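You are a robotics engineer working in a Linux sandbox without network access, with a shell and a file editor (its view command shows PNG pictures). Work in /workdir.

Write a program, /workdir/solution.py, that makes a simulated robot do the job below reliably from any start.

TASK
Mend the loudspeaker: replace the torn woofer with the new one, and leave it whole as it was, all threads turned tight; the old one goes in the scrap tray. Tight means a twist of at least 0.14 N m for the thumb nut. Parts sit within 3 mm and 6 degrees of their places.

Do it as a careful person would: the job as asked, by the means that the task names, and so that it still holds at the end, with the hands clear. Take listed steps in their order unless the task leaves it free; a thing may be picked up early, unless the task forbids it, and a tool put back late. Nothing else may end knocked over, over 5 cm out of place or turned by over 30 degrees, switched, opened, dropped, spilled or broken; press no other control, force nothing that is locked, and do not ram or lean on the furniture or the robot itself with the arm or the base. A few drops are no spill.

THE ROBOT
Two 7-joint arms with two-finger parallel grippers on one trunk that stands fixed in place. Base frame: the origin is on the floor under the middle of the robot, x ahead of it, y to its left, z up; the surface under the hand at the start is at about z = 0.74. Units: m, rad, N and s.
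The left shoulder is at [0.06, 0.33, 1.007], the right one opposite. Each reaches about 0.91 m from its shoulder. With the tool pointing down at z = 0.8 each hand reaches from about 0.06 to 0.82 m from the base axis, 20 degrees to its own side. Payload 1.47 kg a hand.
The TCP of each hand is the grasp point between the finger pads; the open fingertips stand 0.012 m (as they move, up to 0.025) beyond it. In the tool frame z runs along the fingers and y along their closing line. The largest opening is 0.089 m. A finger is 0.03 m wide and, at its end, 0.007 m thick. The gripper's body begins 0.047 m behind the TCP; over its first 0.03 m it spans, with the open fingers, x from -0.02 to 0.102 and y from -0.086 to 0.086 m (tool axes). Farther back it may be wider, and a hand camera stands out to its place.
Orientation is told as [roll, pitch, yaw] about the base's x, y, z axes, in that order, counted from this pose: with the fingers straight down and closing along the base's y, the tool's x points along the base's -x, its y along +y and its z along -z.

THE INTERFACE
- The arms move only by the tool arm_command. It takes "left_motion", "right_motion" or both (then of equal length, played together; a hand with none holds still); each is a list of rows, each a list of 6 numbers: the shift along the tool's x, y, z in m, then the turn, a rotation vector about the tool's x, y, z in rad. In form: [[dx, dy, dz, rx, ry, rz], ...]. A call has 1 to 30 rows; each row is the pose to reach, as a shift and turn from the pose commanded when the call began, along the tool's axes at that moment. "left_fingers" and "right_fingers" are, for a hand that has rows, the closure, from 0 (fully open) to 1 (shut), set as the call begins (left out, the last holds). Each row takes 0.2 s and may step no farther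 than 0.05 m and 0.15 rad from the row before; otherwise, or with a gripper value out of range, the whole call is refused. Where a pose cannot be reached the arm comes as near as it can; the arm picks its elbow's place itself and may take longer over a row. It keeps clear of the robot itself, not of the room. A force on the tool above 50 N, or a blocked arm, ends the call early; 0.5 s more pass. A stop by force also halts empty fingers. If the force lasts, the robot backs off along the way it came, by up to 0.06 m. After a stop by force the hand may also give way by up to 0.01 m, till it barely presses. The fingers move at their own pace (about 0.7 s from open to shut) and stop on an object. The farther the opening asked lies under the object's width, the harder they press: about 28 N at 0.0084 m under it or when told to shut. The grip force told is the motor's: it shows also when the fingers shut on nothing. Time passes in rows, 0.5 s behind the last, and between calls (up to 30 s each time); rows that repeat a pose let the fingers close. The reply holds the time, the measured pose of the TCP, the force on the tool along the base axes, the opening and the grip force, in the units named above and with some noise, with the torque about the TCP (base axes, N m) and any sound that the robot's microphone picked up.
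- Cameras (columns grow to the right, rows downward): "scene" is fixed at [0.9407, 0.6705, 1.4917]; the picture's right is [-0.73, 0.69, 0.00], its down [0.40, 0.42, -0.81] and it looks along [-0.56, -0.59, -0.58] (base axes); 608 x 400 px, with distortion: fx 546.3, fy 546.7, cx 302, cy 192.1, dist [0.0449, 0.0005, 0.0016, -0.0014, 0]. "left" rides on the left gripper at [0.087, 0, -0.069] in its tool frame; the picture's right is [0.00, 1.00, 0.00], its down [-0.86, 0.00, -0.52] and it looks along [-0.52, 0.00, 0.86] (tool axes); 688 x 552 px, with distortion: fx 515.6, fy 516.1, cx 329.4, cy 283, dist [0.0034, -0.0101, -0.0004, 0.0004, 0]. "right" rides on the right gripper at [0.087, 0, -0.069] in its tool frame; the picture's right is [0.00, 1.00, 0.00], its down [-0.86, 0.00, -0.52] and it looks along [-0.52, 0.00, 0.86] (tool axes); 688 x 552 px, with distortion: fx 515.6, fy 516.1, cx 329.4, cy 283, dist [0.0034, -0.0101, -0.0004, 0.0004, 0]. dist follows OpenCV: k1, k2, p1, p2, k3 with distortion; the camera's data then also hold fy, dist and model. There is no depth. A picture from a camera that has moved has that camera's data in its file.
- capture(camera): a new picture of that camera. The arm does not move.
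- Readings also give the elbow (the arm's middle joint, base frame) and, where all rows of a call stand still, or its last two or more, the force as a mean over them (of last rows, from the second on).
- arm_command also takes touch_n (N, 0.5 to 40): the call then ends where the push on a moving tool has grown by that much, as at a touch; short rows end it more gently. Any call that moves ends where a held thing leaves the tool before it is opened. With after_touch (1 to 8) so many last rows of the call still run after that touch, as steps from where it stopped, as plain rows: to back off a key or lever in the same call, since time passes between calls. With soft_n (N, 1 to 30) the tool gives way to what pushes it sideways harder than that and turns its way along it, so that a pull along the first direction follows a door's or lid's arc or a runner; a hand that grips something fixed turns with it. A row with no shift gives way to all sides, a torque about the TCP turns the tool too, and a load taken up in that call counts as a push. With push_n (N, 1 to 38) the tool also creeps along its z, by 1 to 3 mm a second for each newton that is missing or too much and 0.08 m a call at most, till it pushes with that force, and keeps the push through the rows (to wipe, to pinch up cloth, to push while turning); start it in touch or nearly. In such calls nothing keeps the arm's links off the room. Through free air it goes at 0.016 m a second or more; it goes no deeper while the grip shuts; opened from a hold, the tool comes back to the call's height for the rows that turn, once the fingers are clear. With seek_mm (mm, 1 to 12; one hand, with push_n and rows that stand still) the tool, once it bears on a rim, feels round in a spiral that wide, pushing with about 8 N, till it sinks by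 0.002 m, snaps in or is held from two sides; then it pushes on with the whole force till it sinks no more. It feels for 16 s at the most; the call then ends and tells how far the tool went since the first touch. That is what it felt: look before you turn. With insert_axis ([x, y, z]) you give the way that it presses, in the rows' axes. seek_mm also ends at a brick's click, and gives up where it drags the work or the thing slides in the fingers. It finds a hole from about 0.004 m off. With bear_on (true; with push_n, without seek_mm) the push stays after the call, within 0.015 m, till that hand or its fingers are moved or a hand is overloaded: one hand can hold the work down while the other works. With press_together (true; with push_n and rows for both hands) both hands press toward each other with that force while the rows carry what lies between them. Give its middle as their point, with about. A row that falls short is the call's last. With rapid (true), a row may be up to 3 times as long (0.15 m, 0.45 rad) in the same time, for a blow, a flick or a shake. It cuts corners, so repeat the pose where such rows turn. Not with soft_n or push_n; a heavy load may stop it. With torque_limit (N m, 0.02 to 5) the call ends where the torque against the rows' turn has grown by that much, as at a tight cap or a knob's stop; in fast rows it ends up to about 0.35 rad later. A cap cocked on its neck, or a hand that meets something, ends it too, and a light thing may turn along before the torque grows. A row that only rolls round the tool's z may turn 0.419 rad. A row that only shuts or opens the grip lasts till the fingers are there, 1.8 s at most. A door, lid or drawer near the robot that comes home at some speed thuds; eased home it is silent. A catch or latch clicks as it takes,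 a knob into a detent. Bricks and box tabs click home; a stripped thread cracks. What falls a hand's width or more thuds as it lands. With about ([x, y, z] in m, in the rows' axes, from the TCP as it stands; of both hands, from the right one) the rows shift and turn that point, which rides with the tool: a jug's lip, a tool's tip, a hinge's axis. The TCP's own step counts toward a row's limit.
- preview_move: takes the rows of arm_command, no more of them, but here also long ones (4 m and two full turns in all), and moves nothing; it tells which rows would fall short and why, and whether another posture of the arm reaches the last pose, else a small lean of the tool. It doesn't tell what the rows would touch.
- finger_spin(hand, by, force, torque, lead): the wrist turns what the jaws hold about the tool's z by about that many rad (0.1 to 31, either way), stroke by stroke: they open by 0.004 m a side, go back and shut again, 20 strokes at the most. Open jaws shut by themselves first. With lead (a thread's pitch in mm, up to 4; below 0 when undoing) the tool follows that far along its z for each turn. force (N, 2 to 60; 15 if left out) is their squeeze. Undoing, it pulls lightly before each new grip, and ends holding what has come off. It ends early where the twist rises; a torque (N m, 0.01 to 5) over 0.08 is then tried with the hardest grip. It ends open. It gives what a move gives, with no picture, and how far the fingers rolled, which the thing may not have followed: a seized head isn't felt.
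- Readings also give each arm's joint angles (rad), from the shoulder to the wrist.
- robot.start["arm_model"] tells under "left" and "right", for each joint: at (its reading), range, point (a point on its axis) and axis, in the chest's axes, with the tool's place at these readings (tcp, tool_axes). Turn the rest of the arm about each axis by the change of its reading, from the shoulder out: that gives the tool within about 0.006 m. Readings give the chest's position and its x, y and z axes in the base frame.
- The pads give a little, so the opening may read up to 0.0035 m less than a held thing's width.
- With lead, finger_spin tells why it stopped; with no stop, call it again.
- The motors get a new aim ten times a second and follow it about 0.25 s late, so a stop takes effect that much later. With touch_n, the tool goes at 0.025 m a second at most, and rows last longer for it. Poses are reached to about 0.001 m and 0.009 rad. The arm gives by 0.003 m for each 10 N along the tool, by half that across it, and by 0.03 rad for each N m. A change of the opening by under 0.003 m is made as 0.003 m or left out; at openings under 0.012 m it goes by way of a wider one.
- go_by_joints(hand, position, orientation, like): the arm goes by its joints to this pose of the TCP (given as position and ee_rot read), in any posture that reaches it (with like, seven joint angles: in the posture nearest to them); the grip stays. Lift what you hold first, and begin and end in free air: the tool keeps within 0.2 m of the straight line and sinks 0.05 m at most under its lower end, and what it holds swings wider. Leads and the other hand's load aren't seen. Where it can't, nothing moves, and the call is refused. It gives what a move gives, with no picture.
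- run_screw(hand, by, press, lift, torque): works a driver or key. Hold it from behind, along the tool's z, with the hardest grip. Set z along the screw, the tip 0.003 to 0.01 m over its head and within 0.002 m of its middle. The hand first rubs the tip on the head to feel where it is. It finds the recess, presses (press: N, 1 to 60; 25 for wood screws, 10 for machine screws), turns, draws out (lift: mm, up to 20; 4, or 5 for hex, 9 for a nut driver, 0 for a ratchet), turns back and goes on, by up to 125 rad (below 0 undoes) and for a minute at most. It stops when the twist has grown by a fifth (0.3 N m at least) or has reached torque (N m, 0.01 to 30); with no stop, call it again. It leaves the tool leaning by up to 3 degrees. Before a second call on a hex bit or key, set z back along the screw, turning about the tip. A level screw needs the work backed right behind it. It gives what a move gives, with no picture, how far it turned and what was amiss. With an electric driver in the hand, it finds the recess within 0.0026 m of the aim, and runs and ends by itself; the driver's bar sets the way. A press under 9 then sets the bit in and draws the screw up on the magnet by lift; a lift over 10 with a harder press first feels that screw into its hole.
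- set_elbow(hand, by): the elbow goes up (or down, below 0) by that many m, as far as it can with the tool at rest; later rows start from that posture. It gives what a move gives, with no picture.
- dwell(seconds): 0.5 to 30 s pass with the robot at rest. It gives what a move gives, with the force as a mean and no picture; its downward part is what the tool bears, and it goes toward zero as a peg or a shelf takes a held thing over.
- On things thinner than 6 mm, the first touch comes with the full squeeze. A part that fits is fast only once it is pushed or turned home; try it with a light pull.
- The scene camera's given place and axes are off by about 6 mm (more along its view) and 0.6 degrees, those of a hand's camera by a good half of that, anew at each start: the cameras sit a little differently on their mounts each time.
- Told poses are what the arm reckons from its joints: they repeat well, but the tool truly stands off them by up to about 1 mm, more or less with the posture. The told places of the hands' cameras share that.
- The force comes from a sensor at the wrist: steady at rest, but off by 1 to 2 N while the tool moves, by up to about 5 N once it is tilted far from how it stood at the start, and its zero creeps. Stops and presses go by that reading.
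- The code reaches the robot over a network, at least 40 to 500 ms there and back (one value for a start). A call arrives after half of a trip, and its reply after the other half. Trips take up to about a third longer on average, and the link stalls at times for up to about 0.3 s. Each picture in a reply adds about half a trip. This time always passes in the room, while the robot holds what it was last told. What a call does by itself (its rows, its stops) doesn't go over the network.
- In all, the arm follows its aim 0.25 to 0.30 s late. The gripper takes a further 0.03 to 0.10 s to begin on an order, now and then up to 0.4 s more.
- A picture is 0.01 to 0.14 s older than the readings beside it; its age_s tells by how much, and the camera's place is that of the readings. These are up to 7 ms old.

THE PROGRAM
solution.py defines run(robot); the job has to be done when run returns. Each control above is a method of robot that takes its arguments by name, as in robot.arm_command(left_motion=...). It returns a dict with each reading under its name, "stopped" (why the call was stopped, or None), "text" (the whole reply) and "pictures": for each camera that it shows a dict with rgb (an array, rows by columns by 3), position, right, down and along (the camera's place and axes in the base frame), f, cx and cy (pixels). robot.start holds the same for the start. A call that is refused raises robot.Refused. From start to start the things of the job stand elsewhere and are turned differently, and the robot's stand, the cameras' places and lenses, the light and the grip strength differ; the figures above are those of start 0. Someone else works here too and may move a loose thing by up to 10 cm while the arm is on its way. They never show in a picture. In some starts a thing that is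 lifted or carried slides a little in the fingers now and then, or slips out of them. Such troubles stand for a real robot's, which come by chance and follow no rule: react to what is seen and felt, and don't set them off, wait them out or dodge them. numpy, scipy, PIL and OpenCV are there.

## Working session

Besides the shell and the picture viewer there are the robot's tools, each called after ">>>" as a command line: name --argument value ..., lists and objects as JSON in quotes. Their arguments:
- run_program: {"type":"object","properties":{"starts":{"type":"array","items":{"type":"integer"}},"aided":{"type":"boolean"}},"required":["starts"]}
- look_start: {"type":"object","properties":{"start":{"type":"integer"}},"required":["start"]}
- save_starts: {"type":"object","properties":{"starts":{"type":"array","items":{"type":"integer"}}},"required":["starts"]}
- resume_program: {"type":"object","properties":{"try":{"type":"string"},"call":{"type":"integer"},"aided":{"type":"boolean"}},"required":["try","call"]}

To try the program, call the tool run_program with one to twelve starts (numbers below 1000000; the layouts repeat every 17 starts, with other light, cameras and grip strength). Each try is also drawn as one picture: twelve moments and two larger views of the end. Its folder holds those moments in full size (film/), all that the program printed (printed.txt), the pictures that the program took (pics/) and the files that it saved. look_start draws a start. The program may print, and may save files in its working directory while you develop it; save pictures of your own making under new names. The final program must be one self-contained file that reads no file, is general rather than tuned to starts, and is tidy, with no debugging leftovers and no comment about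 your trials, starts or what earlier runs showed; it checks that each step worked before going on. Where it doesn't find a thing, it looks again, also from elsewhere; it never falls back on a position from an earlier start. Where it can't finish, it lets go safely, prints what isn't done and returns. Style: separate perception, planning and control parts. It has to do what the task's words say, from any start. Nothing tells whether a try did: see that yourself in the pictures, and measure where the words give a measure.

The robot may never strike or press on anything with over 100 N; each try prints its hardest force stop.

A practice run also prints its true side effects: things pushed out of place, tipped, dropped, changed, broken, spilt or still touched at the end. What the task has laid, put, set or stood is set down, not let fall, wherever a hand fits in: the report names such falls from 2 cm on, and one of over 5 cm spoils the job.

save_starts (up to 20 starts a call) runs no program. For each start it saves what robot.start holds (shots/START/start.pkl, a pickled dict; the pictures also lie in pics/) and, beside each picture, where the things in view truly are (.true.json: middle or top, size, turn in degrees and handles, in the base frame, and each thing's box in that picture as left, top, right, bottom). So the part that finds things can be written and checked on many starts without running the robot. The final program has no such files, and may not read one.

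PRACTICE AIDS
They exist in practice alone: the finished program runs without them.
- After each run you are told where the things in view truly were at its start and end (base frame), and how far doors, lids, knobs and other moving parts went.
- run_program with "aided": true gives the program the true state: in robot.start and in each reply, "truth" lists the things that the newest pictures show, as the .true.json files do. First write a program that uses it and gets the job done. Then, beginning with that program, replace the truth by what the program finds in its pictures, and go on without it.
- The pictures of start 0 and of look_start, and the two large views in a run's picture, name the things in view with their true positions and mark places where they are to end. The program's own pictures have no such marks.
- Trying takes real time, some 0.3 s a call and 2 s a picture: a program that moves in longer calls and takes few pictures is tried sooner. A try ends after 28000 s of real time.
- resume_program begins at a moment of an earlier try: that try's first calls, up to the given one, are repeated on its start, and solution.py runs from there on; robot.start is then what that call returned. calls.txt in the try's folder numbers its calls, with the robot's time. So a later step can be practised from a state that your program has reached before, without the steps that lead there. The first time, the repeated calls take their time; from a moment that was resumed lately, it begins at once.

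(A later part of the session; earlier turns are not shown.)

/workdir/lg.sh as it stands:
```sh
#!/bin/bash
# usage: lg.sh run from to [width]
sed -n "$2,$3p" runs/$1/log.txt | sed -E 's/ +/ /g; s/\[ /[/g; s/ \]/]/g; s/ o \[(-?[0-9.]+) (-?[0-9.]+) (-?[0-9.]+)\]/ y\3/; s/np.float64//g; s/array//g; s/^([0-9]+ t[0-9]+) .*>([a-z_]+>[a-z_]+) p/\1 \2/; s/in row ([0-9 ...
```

>>> run_program --starts '[10,13,2,7,14,17,18,20,25,29,32,33]' --aided true

```text
start 10: the program ran to its end; ended at 1429 s after 701 calls; force stops 0; side effects: none; picture: runs/009_start10/film.png
truly, at the start (base frame, m): speaker cabinet middle [0.376, 0.075, 0.807], turned -60.0 degrees; new woofer middle [0.355, 0.341, 0.781], turned -102.0 degrees; wire guard middle [0.359, 0.105, 0.884], turned -60.0 degrees; thumb nut middle [0.386, 0.057, 0.877], turned -60.0 degrees; thumb nut middle [0.387, 0.165, 0.877], turned -60.0 degrees; thumb nut middle [0.293, 0.112, 0.877], turned -60.0 degrees; torn woofer middle [0.359, 0.105, 0.843], turned -60.0 degrees; scrap tray top [0.364, -0.213, 0.744], turned -87.0 degrees; scrap tray middle [0.364, -0.213, 0.752], turned -87.0 degrees; blue spares tray middle [0.357, 0.348, 0.746], turned -102.0 degrees
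truly, at the end (base frame, m): speaker cabinet middle [0.375, 0.075, 0.807], turned -61.0 degrees; new woofer middle [0.358, 0.106, 0.843], turned -61.0 degrees; wire guard middle [0.358, 0.106, 0.884], turned -61.0 degrees; thumb nut middle [0.385, 0.057, 0.877], turned 17.0 degrees; thumb nut middle [0.387, 0.165, 0.877], turned 108.0 degrees; thumb nut middle [0.277, 0.14, 0.871], turned -11.0 degrees; torn woofer middle [0.37, -0.217, 0.781], turned -60.0 degrees; scrap tray middle [0.364, -0.213, 0.752], turned -87.0 degrees
Trouble: the first thumb nut has slid in the fingers.
Trouble: the first thumb nut has slid in the fingers.
Trouble: the second thumb nut has slid in the fingers.
Trouble: a pose was out of reach.
Trouble: a pose was out of reach.
Trouble: a pose was out of reach.
Trouble: a pose was out of reach.
Trouble: a pose was out of reach.
Trouble: a pose was out of reach.
Trouble: a pose was out of reach.
Trouble: a pose was out of reach.
Trouble: a pose was out of reach.
Stopped: a pose was out of reach. Not done: tightening the third thumb nut; seeing that the torn woofer is still in the scrap tray.

start 13: the program ran to its end; ended at 1072 s after 435 calls; force stops 0; side effects: none; picture: runs/009_start13/film.png
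truly, at the start (base frame, m): speaker cabinet middle [0.613, 0.03, 0.807], turned -84.0 degrees; new woofer middle [0.538, 0.304, 0.781], turned -64.0 degrees; wire guard middle [0.609, 0.065, 0.884], turned -84.0 degrees; thumb nut middle [0.615, 0.01, 0.877], turned -84.0 degrees; thumb nut middle [0.658, 0.109, 0.877], turned -84.0 degrees; thumb nut middle [0.551, 0.097, 0.877], turned -84.0 degrees; torn woofer middle [0.609, 0.065, 0.843], turned -84.0 degrees; scrap tray top [0.646, -0.276, 0.744], turned -105.0 degrees
truly, at the end (base frame, m): speaker cabinet middle [0.612, 0.03, 0.807], turned -84.0 degrees; new woofer middle [0.609, 0.064, 0.843], turned -84.0 degrees; wire guard middle [0.789, 0.204, 0.758], turned -7.0 degrees; thumb nut middle [0.576, -0.012, 0.871], turned -92.0 degrees; thumb nut middle [0.657, 0.135, 0.871], turned -38.0 degrees; thumb nut middle [0.546, 0.126, 0.871], turned -38.0 degrees; torn woofer middle [0.636, -0.265, 0.781], turned -45.0 degrees; scrap tray top [0.646, -0.276, 0.744], turned -105.0 degrees
Trouble: the guard is no longer where it was.
Trouble: a pose was out of reach.
Trouble: a pose was out of reach.
Trouble: a pose was out of reach.
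Trouble: a pose was out of reach.
Trouble: a pose was out of reach.
Trouble: a pose was out of reach.
Trouble: a pose was out of reach.
Trouble: a pose was out of reach.
Stopped: a pose was out of reach. Not done: fitting the guard; tightening the first thumb nut; tightening the second thumb nut; tightening the third thumb nut; seeing that the torn woofer is still in the scrap tray.

start 2: the program ran to its end; ended at 1395 s after 602 calls; force stops 0; side effects: none; picture: runs/009_start2/film.png
truly, at the start (base frame, m): speaker cabinet middle [0.527, 0.183, 0.807], turned -103.0 degrees; new woofer middle [0.572, 0.431, 0.781], turned -90.0 degrees; wire guard middle [0.535, 0.217, 0.884], turned -103.0 degrees; thumb nut middle [0.522, 0.163, 0.877], turned -103.0 degrees; thumb nut middle [0.596, 0.242, 0.877], turned -103.0 degrees; thumb nut middle [0.491, 0.267, 0.877], turned -103.0 degrees; torn woofer middle [0.535, 0.217, 0.843], turned -103.0 degrees; scrap tray top [0.542, -0.094, 0.744], turned -79.0 degrees; scrap tray middle [0.542, -0.094, 0.752], turned -79.0 degrees
truly, at the end (base frame, m): speaker cabinet middle [0.524, 0.183, 0.807], turned -103.0 degrees; new woofer middle [0.532, 0.217, 0.843], turned -103.0 degrees; wire guard middle [0.532, 0.218, 0.884], turned -103.0 degrees; thumb nut middle [0.52, 0.163, 0.877], turned -63.0 degrees; thumb nut middle [0.594, 0.242, 0.877], turned -155.0 degrees; thumb nut middle [0.489, 0.267, 0.877], turned 118.0 degrees; torn woofer middle [0.536, -0.097, 0.781], turned -161.0 degrees; scrap tray top [0.542, -0.094, 0.744], turned -79.0 degrees
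The loudspeaker is mended and the torn woofer is in the scrap tray.

start 7: the program ran to its end; ended at 1304 s after 660 calls; force stops 0; side effects: none; picture: runs/009_start7/film.png
truly, at the start (base frame, m): speaker cabinet middle [0.605, 0.163, 0.807], turned -116.0 degrees; new woofer middle [0.325, 0.321, 0.781], turned -83.0 degrees; wire guard middle [0.62, 0.194, 0.884], turned -116.0 degrees; thumb nut middle [0.596, 0.145, 0.877], turned -116.0 degrees; thumb nut middle [0.686, 0.205, 0.877], turned -116.0 degrees; thumb nut middle [0.588, 0.253, 0.877], turned -116.0 degrees; torn woofer middle [0.62, 0.194, 0.843], turned -116.0 degrees; scrap tray top [0.341, -0.163, 0.744], turned -63.0 degrees; blue spares tray middle [0.324, 0.328, 0.746], turned -83.0 degrees; scrap tray middle [0.341, -0.163, 0.752], turned -63.0 degrees
truly, at the end (base frame, m): speaker cabinet middle [0.603, 0.163, 0.807], turned -117.0 degrees; new woofer middle [0.618, 0.195, 0.843], turned -117.0 degrees; wire guard middle [0.619, 0.195, 0.884], turned -117.0 degrees; thumb nut middle [0.594, 0.145, 0.877], turned -35.0 degrees; thumb nut middle [0.684, 0.205, 0.877], turned -176.0 degrees; thumb nut middle [0.587, 0.253, 0.877], turned -59.0 degrees; torn woofer middle [0.335, -0.161, 0.781], turned 178.0 degrees
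Trouble: the guard does not go down over the studs.
The loudspeaker is mended and the torn woofer is in the scrap tray.

start 14: the program ran to its end; ended at 1271 s after 631 calls; force stops 0; side effects: none; picture: runs/009_start14/film.png
truly, at the start (base frame, m): speaker cabinet middle [0.573, 0.146, 0.807], turned -69.0 degrees; new woofer middle [0.441, 0.467, 0.781], turned -70.0 degrees; wire guard middle [0.561, 0.179, 0.884], turned -69.0 degrees; thumb nut middle [0.58, 0.127, 0.877], turned -69.0 degrees; thumb nut middle [0.598, 0.234, 0.877], turned -69.0 degrees; thumb nut middle [0.496, 0.196, 0.877], turned -69.0 degrees; torn woofer middle [0.561, 0.179, 0.843], turned -69.0 degrees; scrap tray top [0.43, -0.188, 0.744], turned -101.0 degrees; scrap tray middle [0.43, -0.188, 0.752], turned -101.0 degrees; blue spares tray middle [0.438, 0.474, 0.746], turned -70.0 degrees
truly, at the end (base frame, m): speaker cabinet middle [0.57, 0.146, 0.807], turned -71.0 degrees; new woofer middle [0.559, 0.179, 0.843], turned -71.0 degrees; wire guard middle [0.559, 0.18, 0.884], turned -71.0 degrees; thumb nut middle [0.577, 0.127, 0.877], turned 116.0 degrees; thumb nut middle [0.597, 0.234, 0.877], turned -139.0 degrees; thumb nut middle [0.495, 0.198, 0.877], turned -21.0 degrees; torn woofer middle [0.435, -0.192, 0.781], turned -55.0 degrees
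The loudspeaker is mended and the torn woofer is in the scrap tray.

start 17: the program ran to its end; ended at 1158 s after 629 calls; force stops 0; side effects: none; picture: runs/009_start17/film.png
truly, at the start (base frame, m): speaker cabinet middle [0.627, 0.128, 0.807], turned -78.0 degrees; new woofer middle [0.425, 0.396, 0.781], turned -119.0 degrees; wire guard middle [0.62, 0.162, 0.884], turned -78.0 degrees; thumb nut middle [0.632, 0.108, 0.877], turned -78.0 degrees; thumb nut middle [0.664, 0.211, 0.877], turned -78.0 degrees; thumb nut middle [0.559, 0.188, 0.877], turned -78.0 degrees; torn woofer middle [0.62, 0.162, 0.843], turned -78.0 degrees; scrap tray top [0.516, -0.178, 0.744], turned -69.0 degrees; blue spares tray middle [0.429, 0.402, 0.746], turned -119.0 degrees; scrap tray middle [0.516, -0.178, 0.752], turned -69.0 degrees
truly, at the end (base frame, m): speaker cabinet middle [0.626, 0.128, 0.807], turned -78.0 degrees; new woofer middle [0.619, 0.162, 0.843], turned -78.0 degrees; wire guard middle [0.619, 0.163, 0.884], turned -78.0 degrees; thumb nut middle [0.63, 0.108, 0.877], turned -39.0 degrees; thumb nut middle [0.664, 0.211, 0.877], turned -84.0 degrees; thumb nut middle [0.558, 0.188, 0.877], turned -35.0 degrees; torn woofer middle [0.509, -0.178, 0.781], turned -170.0 degrees; scrap tray top [0.516, -0.178, 0.744], turned -69.0 degrees
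The loudspeaker is mended and the torn woofer is in the scrap tray.

start 18: the program ran to its end; ended at 1354 s after 747 calls; force stops 0; side effects: none; picture: runs/009_start18/film.png
truly, at the start (base frame, m): speaker cabinet middle [0.493, 0.058, 0.807], turned -127.0 degrees; new woofer middle [0.429, 0.358, 0.781], turned -93.0 degrees; wire guard middle [0.514, 0.086, 0.884], turned -127.0 degrees; thumb nut middle [0.481, 0.042, 0.877], turned -127.0 degrees; thumb nut middle [0.581, 0.084, 0.877], turned -127.0 degrees; thumb nut middle [0.494, 0.149, 0.877], turned -127.0 degrees; torn woofer middle [0.514, 0.086, 0.843], turned -127.0 degrees; scrap tray top [0.413, -0.266, 0.744], turned -78.0 degrees; scrap tray middle [0.413, -0.266, 0.752], turned -78.0 degrees
truly, at the end (base frame, m): speaker cabinet middle [0.493, 0.059, 0.807], turned -127.0 degrees; new woofer middle [0.514, 0.087, 0.843], turned -127.0 degrees; wire guard middle [0.514, 0.087, 0.884], turned -127.0 degrees; thumb nut middle [0.481, 0.042, 0.877], turned -90.0 degrees; thumb nut middle [0.58, 0.085, 0.877], turned -163.0 degrees; thumb nut middle [0.493, 0.15, 0.877], turned -73.0 degrees; torn woofer middle [0.409, -0.263, 0.781], turned -180.0 degrees; scrap tray top [0.413, -0.266, 0.744], turned -78.0 degrees; scrap tray middle [0.413, -0.266, 0.752], turned -78.0 degrees
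Trouble: the fingers met something on the way to the third thumb nut.
Trouble: the third thumb nut has slid in the fingers.
Trouble: the third thumb nut has slid in the fingers.
Trouble: the third thumb nut has slid in the fingers.
Trouble: the third thumb nut has slid in the fingers.
The loudspeaker is mended and the torn woofer is in the scrap tray.

start 20: the program ran to its end; ended at 1083 s after 568 calls; force stops 0; side effects: none; picture: runs/009_start20/film.png
truly, at the start (base frame, m): speaker cabinet middle [0.561, 0.077, 0.807], turned -79.0 degrees; new woofer middle [0.525, 0.349, 0.781], turned -111.0 degrees; wire guard middle [0.555, 0.111, 0.884], turned -79.0 degrees; thumb nut middle [0.565, 0.057, 0.877], turned -79.0 degrees; thumb nut middle [0.601, 0.159, 0.877], turned -79.0 degrees; thumb nut middle [0.494, 0.139, 0.877], turned -79.0 degrees; torn woofer middle [0.555, 0.111, 0.843], turned -79.0 degrees; scrap tray top [0.566, -0.199, 0.744], turned -83.0 degrees; blue spares tray middle [0.528, 0.356, 0.746], turned -111.0 degrees; scrap tray middle [0.566, -0.199, 0.752], turned -83.0 degrees
truly, at the end (base frame, m): speaker cabinet middle [0.544, 0.091, 0.807], turned -88.0 degrees; new woofer middle [0.543, 0.127, 0.843], turned -88.0 degrees; wire guard middle [0.543, 0.127, 0.884], turned -88.0 degrees; thumb nut middle [0.544, 0.071, 0.877], turned 90.0 degrees; thumb nut middle [0.596, 0.166, 0.877], turned -94.0 degrees; thumb nut middle [0.488, 0.163, 0.883], turned -47.0 degrees; torn woofer middle [0.556, -0.189, 0.781], turned -45.0 degrees
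Trouble: the third thumb nut has slid in the fingers.
Trouble: something is in the way under the third thumb nut.
Trouble: something is in the way under the third thumb nut.
Trouble: something is in the way under the third thumb nut.
Trouble: something is in the way under the third thumb nut.
Trouble: something is in the way under the third thumb nut.
Trouble: something is in the way under the third thumb nut.
Trouble: something is in the way under the third thumb nut.
Trouble: something is in the way under the third thumb nut.
Stopped: something is in the way under the third thumb nut. Not done: tightening the third thumb nut; seeing that the torn woofer is still in the scrap tray.

start 25: the program ran to its end; ended at 1387 s after 647 calls; force stops 0; side effects: none; picture: runs/009_start25/film.png
truly, at the start (base frame, m): speaker cabinet middle [0.65, 0.033, 0.807], turned -71.0 degrees; new woofer middle [0.489, 0.369, 0.781], turned -109.0 degrees; wire guard middle [0.639, 0.066, 0.884], turned -71.0 degrees; thumb nut middle [0.657, 0.014, 0.877], turned -71.0 degrees; thumb nut middle [0.677, 0.12, 0.877], turned -71.0 degrees; thumb nut middle [0.575, 0.084, 0.877], turned -71.0 degrees; torn woofer middle [0.639, 0.066, 0.843], turned -71.0 degrees; scrap tray top [0.412, -0.243, 0.744], turned -87.0 degrees; scrap tray middle [0.412, -0.243, 0.752], turned -87.0 degrees
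truly, at the end (base frame, m): speaker cabinet middle [0.65, 0.033, 0.807], turned -71.0 degrees; new woofer middle [0.638, 0.066, 0.843], turned -70.0 degrees; wire guard middle [0.639, 0.066, 0.884], turned -71.0 degrees; thumb nut middle [0.657, 0.013, 0.877], turned 39.0 degrees; thumb nut middle [0.677, 0.12, 0.877], turned 151.0 degrees; thumb nut middle [0.575, 0.084, 0.877], turned -114.0 degrees; torn woofer middle [0.418, -0.248, 0.781], turned -60.0 degrees; scrap tray top [0.412, -0.243, 0.744], turned -87.0 degrees; scrap tray middle [0.412, -0.243, 0.752], turned -87.0 degrees
The loudspeaker is mended and the torn woofer is in the scrap tray.

start 29: the program ran to its end; ended at 1503 s after 823 calls; force stops 0; side effects: none; picture: runs/009_start29/film.png
truly, at the start (base frame, m): speaker cabinet middle [0.605, 0.027, 0.807], turned -108.0 degrees; new woofer middle [0.455, 0.317, 0.781], turned -109.0 degrees; wire guard middle [0.616, 0.06, 0.884], turned -108.0 degrees; thumb nut middle [0.599, 0.008, 0.877], turned -108.0 degrees; thumb nut middle [0.679, 0.08, 0.877], turned -108.0 degrees; thumb nut middle [0.577, 0.114, 0.877], turned -108.0 degrees; torn woofer middle [0.616, 0.06, 0.843], turned -108.0 degrees; scrap tray top [0.499, -0.247, 0.744], turned -92.0 degrees; scrap tray middle [0.499, -0.247, 0.752], turned -92.0 degrees; blue spares tray middle [0.457, 0.324, 0.746], turned -109.0 degrees
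truly, at the end (base frame, m): speaker cabinet middle [0.605, 0.027, 0.807], turned -108.0 degrees; new woofer middle [0.616, 0.06, 0.843], turned -108.0 degrees; wire guard middle [0.613, 0.073, 0.884], turned 132.0 degrees; thumb nut middle [0.599, 0.008, 0.877], turned 108.0 degrees; thumb nut middle [0.679, 0.08, 0.877], turned 31.0 degrees; thumb nut middle [0.576, 0.113, 0.877], turned -88.0 degrees; torn woofer middle [0.481, -0.23, 0.781], turned -176.0 degrees
Trouble: the fingers met something on the way to the first thumb nut.
Trouble: the guard slipped out of the fingers.
Trouble: the second thumb nut has slid in the fingers.
Trouble: the second thumb nut has slid in the fingers.
Trouble: the second thumb nut has slid in the fingers.
Trouble: the second thumb nut has slid in the fingers.
The loudspeaker is mended and the torn woofer is in the scrap tray.

start 32: the program ran to its end; ended at 1337 s after 653 calls; force stops 0; side effects: none; picture: runs/009_start32/film.png
truly, at the start (base frame, m): speaker cabinet middle [0.684, 0.224, 0.807], turned -136.0 degrees; new woofer middle [0.48, 0.474, 0.781], turned -88.0 degrees; wire guard middle [0.709, 0.248, 0.884], turned -136.0 degrees; thumb nut middle [0.67, 0.21, 0.877], turned -136.0 degrees; thumb nut middle [0.775, 0.236, 0.877], turned -136.0 degrees; thumb nut middle [0.699, 0.314, 0.877], turned -136.0 degrees; torn woofer middle [0.709, 0.248, 0.843], turned -136.0 degrees; scrap tray top [0.579, -0.061, 0.744], turned -58.0 degrees; blue spares tray middle [0.48, 0.481, 0.746], turned -88.0 degrees; scrap tray middle [0.579, -0.061, 0.752], turned -58.0 degrees
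truly, at the end (base frame, m): speaker cabinet middle [0.658, 0.23, 0.807], turned -131.0 degrees; new woofer middle [0.681, 0.256, 0.843], turned -131.0 degrees; wire guard middle [0.681, 0.257, 0.884], turned -131.0 degrees; thumb nut middle [0.645, 0.214, 0.877], turned 131.0 degrees; thumb nut middle [0.747, 0.25, 0.877], turned -67.0 degrees; thumb nut middle [0.665, 0.32, 0.877], turned 110.0 degrees; torn woofer middle [0.574, -0.063, 0.781], turned -155.0 degrees; scrap tray top [0.579, -0.061, 0.744], turned -58.0 degrees
Trouble: the first thumb nut has slid in the fingers.
The loudspeaker is mended and the torn woofer is in the scrap tray.

start 33: the program ran to its end; ended at 1288 s after 613 calls; force stops 0; side effects: none; picture: runs/009_start33/film.png
truly, at the start (base frame, m): speaker cabinet middle [0.529, 0.131, 0.807], turned -92.0 degrees; new woofer middle [0.463, 0.379, 0.781], turned -71.0 degrees; wire guard middle [0.531, 0.166, 0.884], turned -92.0 degrees; thumb nut middle [0.528, 0.11, 0.877], turned -92.0 degrees; thumb nut middle [0.586, 0.202, 0.877], turned -92.0 degrees; thumb nut middle [0.478, 0.206, 0.877], turned -92.0 degrees; torn woofer middle [0.531, 0.166, 0.843], turned -92.0 degrees; scrap tray top [0.575, -0.179, 0.744], turned -88.0 degrees; blue spares tray middle [0.461, 0.386, 0.746], turned -71.0 degrees
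truly, at the end (base frame, m): speaker cabinet middle [0.528, 0.131, 0.807], turned -92.0 degrees; new woofer middle [0.53, 0.166, 0.843], turned -93.0 degrees; wire guard middle [0.529, 0.166, 0.884], turned -92.0 degrees; thumb nut middle [0.527, 0.11, 0.877], turned 47.0 degrees; thumb nut middle [0.585, 0.202, 0.877], turned -107.0 degrees; thumb nut middle [0.477, 0.206, 0.877], turned -85.0 degrees; torn woofer middle [0.562, -0.172, 0.781], turned -165.0 degrees; scrap tray top [0.575, -0.179, 0.744], turned -88.0 degrees
The loudspeaker is mended and the torn woofer is in the scrap tray.
```

```bash
cd /workdir; for d in runs/009_*; do echo "--- $d"; grep -n "TROUBLE\|SLID" $d/log.txt | cut -c1-110 | head -8; done
```

```text
--- runs/009_start10
333:   # check_hold SLID
487:   # check_hold SLID
488:TROUBLE 361 the first thumb nut has slid in the fingers
528:   # check_hold SLID
529:TROUBLE 390 the first thumb nut has slid in the fingers
683:   # check_hold SLID
684:TROUBLE 509 the second thumb nut has slid in the fingers
825:TROUBLE 618 a pose was out of reach
--- runs/009_start13
440:TROUBLE 337 the guard is no longer where it was
467:TROUBLE 356 a pose was out of reach
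485:TROUBLE 367 a pose was out of reach
503:TROUBLE 378 a pose was out of reach
521:TROUBLE 389 a pose was out of reach
539:TROUBLE 400 a pose was out of reach
557:TROUBLE 411 a pose was out of reach
575:TROUBLE 422 a pose was out of reach
--- runs/009_start14
300:   # check_hold SLID
--- runs/009_start17
--- runs/009_start18
235:TROUBLE 189 the fingers met something on the way to the third thumb nut
740:   # check_hold SLID
741:TROUBLE 559 the third thumb nut has slid in the fingers
777:   # check_hold SLID
778:TROUBLE 584 the third thumb nut has slid in the fingers
818:   # check_hold SLID
819:TROUBLE 613 the third thumb nut has slid in the fingers
861:   # check_hold SLID
--- runs/009_start2
--- runs/009_start20
697:   # check_hold SLID
698:TROUBLE 523 the third thumb nut has slid in the fingers
704:TROUBLE 528 something is in the way under the third thumb nut
710:TROUBLE 533 something is in the way under the third thumb nut
716:TROUBLE 538 something is in the way under the third thumb nut
722:TROUBLE 543 something is in the way under the third thumb nut
728:TROUBLE 548 something is in the way under the third thumb nut
734:TROUBLE 553 something is in the way under the third thumb nut
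--- runs/009_start25
--- runs/009_start29
69:TROUBLE 51 the fingers met something on the way to the first thumb nut
329:TROUBLE 258 the guard slipped out of the fingers
692:   # check_hold SLID
693:TROUBLE 523 the second thumb nut has slid in the fingers
737:   # check_hold SLID
738:TROUBLE 556 the second thumb nut has slid in the fingers
778:   # check_hold SLID
779:TROUBLE 585 the second thumb nut has slid in the fingers
--- runs/009_start32
518:   # check_hold SLID
519:TROUBLE 386 the first thumb nut has slid in the fingers
--- runs/009_start33
--- runs/009_start7
455:TROUBLE 346 the guard does not go down over the studs
461:   # check_hold SLID
```

```bash
cd /workdir && ./lg.sh 009_start20 670 712 210 | grep -v " pic "; echo; echo ---10; ./lg.sh 009_start10 805 830 170 | grep -v " pic "; tail -3 runs/009_start10/log.txt | cut -c1-400
```

```text
 # cabinet_exactly ('p [0.5523 0.1188 0.861] y -79.9 tilt 0.0 | err mm [-0.4 0.5 -1.] true yaw -80.0 tilt 0', ([-0.2, 0. , 0.]))
 # nut_on_stud ('p [0.5996 0.1592 0.8665] y 0.0 tilt 0.0 | err mm [-0.4 0.2 -1.5] true yaw -86.0 tilt 0', (([-0. , 0.4, 5.5]), 0.87))
== STEP put_on_nut [2]
 # recognise ('cabinet', 'p [0.5524 0.1188 0.8611] y -79.9 tilt 0.0 | err mm [-0.3 0.5 -0.9] true yaw -80.0 tilt 0', 0.95)
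 # nut_on_stud ('p [0.5631 0.0578 0.8666] y 0.0 tilt 0.0 | err mm [0.1 0.8 -1.4] true yaw 98.0 tilt 0', (([-0.2, -0.1, 5.6]), 0.83))
 # nut_on_stud ('p [0.5996 0.1592 0.8665] y 0.0 tilt 0.0 | err mm [-0.4 0.2 -1.5] true yaw -86.0 tilt 0', (([-0.2, 0.4, 5.5]), 0.87))
 # nut_on_stud ('[(([0.563, 0.057, 0.868]), 98.0, 0), (([0.6 , 0.159, 0.868]), -86.0, 0), (([0.487, 0.171, 0.862]), -30.0, 0)]', None)
 # cabinet_exactly ('p [0.5522 0.1188 0.861] y -79.9 tilt 0.0 | err mm [-0.5 0.5 -1.] true yaw -80.0 tilt 0', ([-0.2, 0. , 0.]))
 # nut_on_stud ('[(([0.563, 0.057, 0.868]), 98.0, 0), (([0.6 , 0.159, 0.868]), -86.0, 0), (([0.487, 0.171, 0.862]), -30.0, 0)]', None)
 # recognise ('third thumb nut', 'p [0.4869 0.1708 0.8603] y -69.0 tilt 0.0 | err mm [-0.1 -0.2 -1.7] true yaw -30.0 tilt 0', 0.84)
510 t1020 pick>close_on [0.4991 0.162 0.9784] y-1.872 F [0.6 0. -1.] Mz -0.01 w 0.0288 q7 1.63 
511 t1022 pick>close_on [0.4869 0.1712 0.9788] y-1.196 F [0.5 -0.5 -0.5] Mz -0.01 w 0.0288 q7 2.267 
512 t1024 pick>close_on [0.4863 0.1708 0.9324] y-1.199 F [0.4 0. -0.3] Mz 0.0 w 0.0288 q7 2.293 
514 t1025 close_on>settle [0.4866 0.1712 0.9177] y-1.199 F [0.2 -0.1 -0.5] Mz -0.01 w 0.0288 q7 2.306 
515 t1027 close_on>feel [0.487 0.1715 0.8925] y-1.199 F [0.2 0. -0.5] Mz -0.01 w 0.0288 q7 2.332 
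516 t1028 close_on>settle [0.4871 0.1716 0.8929] y-1.199 F [0.14 -0.15 -0.45] Mz -0.01 w 0.0288 q7 2.332 
517 t1029 grip>fingers [0.4871 0.1716 0.8928] y-1.199 F [0.15 -0.2 -0.49] Mz -0.01 w 0.0216 q7 2.332 
 # close_on ('third thumb nut', 'moved', ([-0. , 0.7, 0.]))
 # pose_in_hand ('third thumb nut', 'p [0.4864 0.1744 0.8631] y -69.0 tilt 1.6 | err mm [-1.6 3.4 1.1] true yaw -30.0 tilt 0', 'a 0.78', 'change', ([-2.9, 0.3, 2.1]), (1.6))
519 t1031 pick>feel [0.4871 0.1715 0.9085] y-1.199 F [0.1 -0.2 -0.7] Mz -0.01 w 0.0216 q7 2.314 
520 t1032 start_nut>carry_nut [0.4871 0.1714 0.9106] y-1.199 F [0. -0.1 -0.8] Mz -0.01 w 0.0216 q7 2.313 
521 t1033 start_nut>carry_nut [0.4938 0.1401 0.911] y-0.913 F [0.3 -0.3 -0.5] Mz -0.02 w 0.0216 q7 2.709 
522 t1034 start_nut>carry_nut [0.4935 0.1401 0.9096] y-0.915 F [0.3 0. -0.8] Mz -0.01 w 0.0216 q7 2.709 
 # pose_in_hand ('third thumb nut', 'p [0.4934 0.1408 0.8847] y -52.8 tilt 34.0 | err mm [-0.6 0.8 5.7] true yaw -14.0 tilt 0', 'a 0.75', 'change', ([-0.7, 0.2, 6.9]), (34.0))
 # check_hold SLID
TROUBLE 523 the third thumb nut has slid in the fingers
524 t1036 park_nut>carry_nut [0.4931 0.1404 0.9049] y-0.915 F [-2.7 1.7 2.] Mz -0.01 w 0.0211 q7 2.714 
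525 t1037 park_nut>carry_nut [0.4864 0.1611 0.9045] y-1.203 F [1.6 -12.2 0.3] Mz -0.01 w 0.0208 q7 2.328 
526 t1038 park_nut>carry_nut [0.486 0.1623 0.9034] y-1.216 F [-7.5 -19.5 20.] Mz -0.05 w 0.0208 q7 2.316 
527 t1040 lower_on>feel [0.4849 0.165 0.8993] y-1.216 F [-0.9 1.3 -4.2] Mz -0.01 w 0.0208 q7 2.32 STOP row 4 (left hand): the force on the tool changed by as much 
528 t1041 lower_on>feel [0.4849 0.165 0.8993] y-1.216 F [-3.5 2.6 -0.6] Mz -0.03 w 0.0208 q7 2.32 STOP row 3 (left hand): the force on the tool changed by as much 
TROUBLE 528 something is in the way under the third thumb nut
529 t1042 park_nut>carry_nut [0.4851 0.1649 0.8995] y-1.215 F [-2.2 2.8 -11.9] Mz -0.03 w 0.0208 q7 2.323 
530 t1043 park_nut>carry_nut [0.486 0.1666 0.9013] y-1.208 F [3.2 -3.9 -19.5] Mz 0.01 w 0.0208 q7 2.332 
531 t1044 park_nut>carry_nut [0.4851 0.1672 0.8995] y-1.212 F [-12.4 2.7 4.4] Mz -0.09 w 0.0208 q7 2.334 
532 t1045 lower_on>feel [0.4851 0.1673 0.8995] y-1.21 F [-6. -0.3 -3.6] Mz -0.07 w 0.0208 q7 2.332 STOP row 3 (left hand): the force on the tool changed by as much 
533 t1046 lower_on>feel [0.4851 0.1672 0.8995] y-1.211 F [-3.5 1.5 -4.4] Mz -0.04 w 0.0208 q7 2.332 STOP row 2 (left hand): the force on the tool changed by as much 
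TROUBLE 533 something is in the way under the third thumb nut
534 t1047 park_nut>carry_nut [0.4852 0.1673 0.8995] y-1.211 F [1.1 -0.7 -12.9] Mz 0.0 w 0.0208 q7 2.328 
535 t1048 park_nut>carry_nut [0.4844 0.1681 0.901] y-1.204 F [2.9 -3.8 -19.4] Mz 0.0 w 0.0208 q7 2.323 

---10
 # recognise ('cabinet', 'p [0.3548 0.1119 0.8619] y -60.7 tilt 0.0 | err mm [0.2 0.2 -0.1] true yaw -61.0 tilt 0', 0.87)
 # nut_on_stud ('p [0.3851 0.0579 0.8675] y 0.0 tilt 0.0 | err mm [0.1 0.9 -0.5] true yaw 17.0 tilt 0', (([-0.1, 0. , 5.8]), 0.88))
 # nut_on_stud ('p [0.3865 0.1655 0.8674] y 0.0 tilt 0.0 | err mm [-0.5 0.5 -0.6] true yaw 108.0 tilt 0', (([0.1, 0.2, 5.7]), 0.86))
 # nut_on_stud ('[(([0.385, 0.057, 0.868]), 17.0, 0), (([0.387, 0.165, 0.868]), 108.0, 0), (([0.277, 0.14 , 0.862]), -11.0, 0)]', None)
 # cabinet_exactly ('p [0.3548 0.1119 0.8617] y -60.7 tilt 0.0 | err mm [0.2 0.2 -0.3] true yaw -61.0 tilt 0', ([0., 0., 0.]))
 # nut_on_stud ('p [0.3865 0.1655 0.8674] y 0.0 tilt 0.0 | err mm [-0.5 0.5 -0.6] true yaw 108.0 tilt 0', (([0.1, 0.2, 5.7]), 0.86))
== STEP put_on_nut [2]
 # recognise ('cabinet', 'p [0.3548 0.1119 0.8619] y -60.7 tilt 0.0 | err mm [0.2 0.2 -0.1] true yaw -61.0 tilt 0', 0.87)
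 # nut_on_stud ('p [0.3851 0.0579 0.8675] y 0.0 tilt 0.0 | err mm [0.1 0.9 -0.5] true yaw 17.0 tilt 0', (([-0.1, 0. , 5.8]), 0.88))
 # nut_on_stud ('p [0.3865 0.1655 0.8674] y 0.0 tilt 0.0 | err mm [-0.5 0.5 -0.6] true yaw 108.0 tilt 0', (([0.1, 0.2, 5.7]), 0.86))
 # nut_on_stud ('[(([0.385, 0.057, 0.868]), 17.0, 0), (([0.387, 0.165, 0.868]), 108.0, 0), (([0.277, 0.14 , 0.862]), -11.0, 0)]', None)
 # cabinet_exactly ('p [0.3548 0.1119 0.8617] y -60.7 tilt 0.0 | err mm [0.2 0.2 -0.3] true yaw -61.0 tilt 0', ([0., 0., 0.]))
 # nut_on_stud ('[(([0.385, 0.057, 0.868]), 17.0, 0), (([0.387, 0.165, 0.868]), 108.0, 0), (([0.277, 0.14 , 0.862]), -11.0, 0)]', None)
 # recognise ('third thumb nut', 'p [0.2773 0.1407 0.8616] y -89.8 tilt 0.2 | err mm [0.3 0.7 -0.4] true yaw -11.0 tilt 0', 0.82)
614 t1234 pick>close_on [0.29 0.1364 0.9798] y-2.089 F [0.4 0.3 0.2] Mz 0.01 w 0.0289 q7 0.689 
615 t1235 pick>close_on [0.2774 0.1402 0.9797] y-1.55 F [0.9 0.7 0.2] Mz 0.01 w 0.0289 q7 1.255 
616 t1237 pick>close_on [0.2784 0.1403 0.9337] y-1.552 F [0.6 0.8 -0.1] Mz 0.01 w 0.0289 q7 1.274 
618 t1238 close_on>settle [0.2772 0.1407 0.9264] y-1.552 F [0.4 1. 0.2] Mz 0.02 w 0.0289 q7 1.278 ["left hand out of reach, approached as far as the arm can: row 1 (row 1
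TROUBLE 618 a pose was out of reach
619 t1239 two_views>view [0.2779 0.1406 0.98] y-1.552 F [0.4 0.7 0.4] Mz 0.01 w 0.0289 q7 1.267 
620 t1242 two_views>view [0.3522 0.1096 0.9798] y-2.475 F [0.4 0.4 0.] Mz 0.02 w 0.0887 q7 0.456 
622 t1247 two_views>view [0.3567 0.1157 0.9793] y1.208 F [0.6 0.3 0.5] Mz 0.01 w 0.0887 q7 -1.822 
TROUBLE 699 a pose was out of reach
700 t1426 withdraw p [0.2773 0.1409 0.9794] o [ 0.002  0.    -1.56 ] F [1.  0.2 0. ] Mz 0.02 w 0.0293 q7 1.258  
701 t1429 withdraw p [0.3998 0.3611 1.1994] o [ 0.006 -0.004 -3.051] F [ 0.9 -0.4  0.5] Mz 0.02 w 0.0887 q7 -0.279  
```

```bash
cd /workdir && grep -n "free_place" runs/009_start*/log.txt | grep "#"; ./lg.sh 009_start13 418 470 190 | grep -v " pic "
```

```text
runs/009_start10/log.txt:262:   # free_place [0.5348 0.2067 0.7397]
runs/009_start13/log.txt:275:   # free_place [0.7427 0.2715 0.7402]
runs/009_start14/log.txt:269:   # free_place [0.6965 0.3756 0.7399]
runs/009_start17/log.txt:259:   # free_place [0.723  0.3839 0.7406]
runs/009_start18/log.txt:291:   # free_place [0.6584 0.2478 0.74  ]
runs/009_start2/log.txt:266:   # free_place [0.7501 0.3241 0.7396]
runs/009_start20/log.txt:267:   # free_place [0.7025 0.3039 0.739 ]
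runs/009_start25/log.txt:271:   # free_place [0.7571 0.2777 0.7408]
runs/009_start29/log.txt:302:   # free_place [0.7086 0.2571 0.7395]
runs/009_start29/log.txt:348:   # free_place [0.7085 0.2571 0.7395]
runs/009_start32/log.txt:299:   # free_place [0.6757 0.5013 0.7401]
runs/009_start33/log.txt:280:   # free_place [0.6605 0.3676 0.7402]
runs/009_start7/log.txt:267:   # free_place [0.7064 0.3946 0.7398]
329 t772 two_views>view [0.6078 0.0756 0.9805] y1.393 F [0. -0.1 -0.1] Mz 0.0 w 0.0889 q7 -1.223 
 # recognise ('cabinet', 'p [0.6079 0.0714 0.8622] y -83.6 tilt 0.0 | err mm [0.3 -0.4 0.2] true yaw -84.0 tilt 0', 0.93)
 # nut_on_stud ('[(([0.576, -0.012, 0.862]), -92.0, 0), (([0.657, 0.135, 0.862]), -38.0, 0), (([0.546, 0.126, 0.862]), -38.0, 0)]', None)
 # nut_on_stud ('[(([0.576, -0.012, 0.862]), -92.0, 0), (([0.657, 0.135, 0.862]), -38.0, 0), (([0.546, 0.126, 0.862]), -38.0, 0)]', None)
 # nut_on_stud ('[(([0.576, -0.012, 0.862]), -92.0, 0), (([0.657, 0.135, 0.862]), -38.0, 0), (([0.546, 0.126, 0.862]), -38.0, 0)]', None)
 # cabinet_exactly ('p [0.6079 0.0716 0.8622] y -83.6 tilt 0.0 | err mm [0.3 -0.1 0.2] true yaw -84.0 tilt 0', ([-0. , 0.2, 0.]))
 # recognise ('new woofer', 'p [0.6081 0.0713 0.8626] y -83.9 tilt 0.1 | err mm [-0.2 0.3 0.9] true yaw -84.0 tilt 0', 0.94)
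== STEP fit ['guard', 0.004]
 # recognise ('cabinet', 'p [0.6079 0.0714 0.8622] y -83.6 tilt 0.0 | err mm [0.3 -0.4 0.2] true yaw -84.0 tilt 0', 0.93)
 # nut_on_stud ('[(([0.576, -0.012, 0.862]), -92.0, 0), (([0.657, 0.135, 0.862]), -38.0, 0), (([0.546, 0.126, 0.862]), -38.0, 0)]', None)
 # nut_on_stud ('[(([0.576, -0.012, 0.862]), -92.0, 0), (([0.657, 0.135, 0.862]), -38.0, 0), (([0.546, 0.126, 0.862]), -38.0, 0)]', None)
 # nut_on_stud ('[(([0.576, -0.012, 0.862]), -92.0, 0), (([0.657, 0.135, 0.862]), -38.0, 0), (([0.546, 0.126, 0.862]), -38.0, 0)]', None)
 # cabinet_exactly ('p [0.6079 0.0716 0.8622] y -83.6 tilt 0.0 | err mm [0.3 -0.1 0.2] true yaw -84.0 tilt 0', ([-0. , 0.2, 0.]))
331 t782 two_views>view [0.7318 0.2252 0.9798] y1.754 F [0. 0.8 -0.2] Mz 0.01 w 0.0889 q7 -1.185 
333 t788 two_views>view [0.7405 0.3194 0.9804] y-1.928 F [0. -0.6 0.1] Mz 0.0 w 0.0889 q7 1.183 
 # recognise ('guard', 'p [0.7426 0.2718 0.7394] y -5.3 tilt 0.4 | err mm [-0.4 -0.8 -0.1] true yaw -5.0 tilt 0', 0.92)
335 t794 pick>close_on [0.7379 0.2714 0.9815] y3.044 F [-0.4 0. 0.5] Mz -0.01 w 0.0331 q7 -0.009 
336 t796 pick>close_on [0.7432 0.2708 0.8316] y3.046 F [0.1 0.4 0.2] Mz -0.01 w 0.0331 q7 -0.005 
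TROUBLE 337 the guard is no longer where it was
338 t800 two_views>view [0.7378 0.2713 0.981] y3.046 F [-0.2 0.1 0.3] Mz -0.02 w 0.0331 q7 -0.007 
339 t803 two_views>view [0.6079 0.0747 0.9805] y1.398 F [0. 0.5 0.2] Mz -0.01 w 0.0889 q7 -1.21 
341 t808 two_views>view [0.6048 0.0691 0.9802] y-2.284 F [0.1 0. 0.2] Mz -0.01 w 0.0889 q7 1.292 
 # recognise ('cabinet', 'p [0.6078 0.0714 0.8621] y -83.6 tilt 0.0 | err mm [0.2 -0.4 0.1] true yaw -84.0 tilt 0', 0.95)
 # nut_on_stud ('[(([0.576, -0.012, 0.862]), -92.0, 0), (([0.657, 0.135, 0.862]), -38.0, 0), (([0.546, 0.126, 0.862]), -38.0, 0)]', None)
 # nut_on_stud ('[(([0.576, -0.012, 0.862]), -92.0, 0), (([0.657, 0.135, 0.862]), -38.0, 0), (([0.546, 0.126, 0.862]), -38.0, 0)]', None)
 # nut_on_stud ('[(([0.576, -0.012, 0.862]), -92.0, 0), (([0.657, 0.135, 0.862]), -38.0, 0), (([0.546, 0.126, 0.862]), -38.0, 0)]', None)
 # cabinet_exactly ('p [0.6077 0.0716 0.8622] y -83.6 tilt 0.0 | err mm [0.1 -0.2 0.2] true yaw -84.0 tilt 0', ([-0.2, 0.2, 0.]))
343 t815 two_views>view [0.7403 0.3191 0.9801] y-1.93 F [0. 0.2 0.] Mz 0.0 w 0.0889 q7 1.189 
345 t821 two_views>view [0.7315 0.2244 0.9804] y1.752 F [-0.1 0.3 0.2] Mz -0.01 w 0.0889 q7 -1.178 
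 # recognise ('guard', '[(([0.7821, 0.2049, 0.7395]), -7.0, 0)]', None)
347 t828 survey>view [0.6976 0.2929 1.0674] y-1.485 F [0. -0.2 0.1] Mz -0.01 w 0.0889 q7 1.658 
348 t830 survey>view [0.6914 0.3051 1.0824] y-0.93 F [0. 0. 0.1] Mz -0.01 w 0.0889 q7 2.178 
350 t837 two_views>view [0.7359 0.2577 0.9804] y-2.02 F [-0.1 0.3 -0.4] Mz -0.01 w 0.0889 q7 1.194 
352 t843 two_views>view [0.7206 0.1701 0.9798] y1.664 F [0. -0.2 -0.2] Mz 0.0 w 0.0889 q7 -1.182 
 # recognise ('guard', 'p [0.7815 0.2047 0.7392] y 113.2 tilt 0.4 | err mm [-0.5 -0.1 -0.3] true yaw -7.0 tilt 0', 0.92)
354 t850 pick>close_on [0.7285 0.2077 0.9808] y-1.581 F [0.1 -0.1 0.3] Mz -0.01 w 0.0335 q7 1.693 
355 t852 pick>close_on [0.7299 0.2128 0.981] y-1.166 F [-0.1 0.1 0.2] Mz 0.0 w 0.0335 q7 2.087 
356 t854 pick>close_on [0.7669 0.207 0.8687] y-1.168 F [-0.2 0.4 0.1] Mz -0.01 w 0.0335 q7 2.121 ['left hand out of reach, approached as far as the arm can: row 7 (row 7: the arm is stretche
TROUBLE 356 a pose was out of reach
357 t856 two_views>view [0.7324 0.2124 0.9794] y-1.168 F [-0.2 0.3 -0.1] Mz -0.01 w 0.0335 q7 2.135 
358 t859 two_views>view [0.6047 0.0693 0.9796] y-2.283 F [-0.1 0.4 -0.2] Mz -0.01 w 0.0889 q7 1.351 
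```

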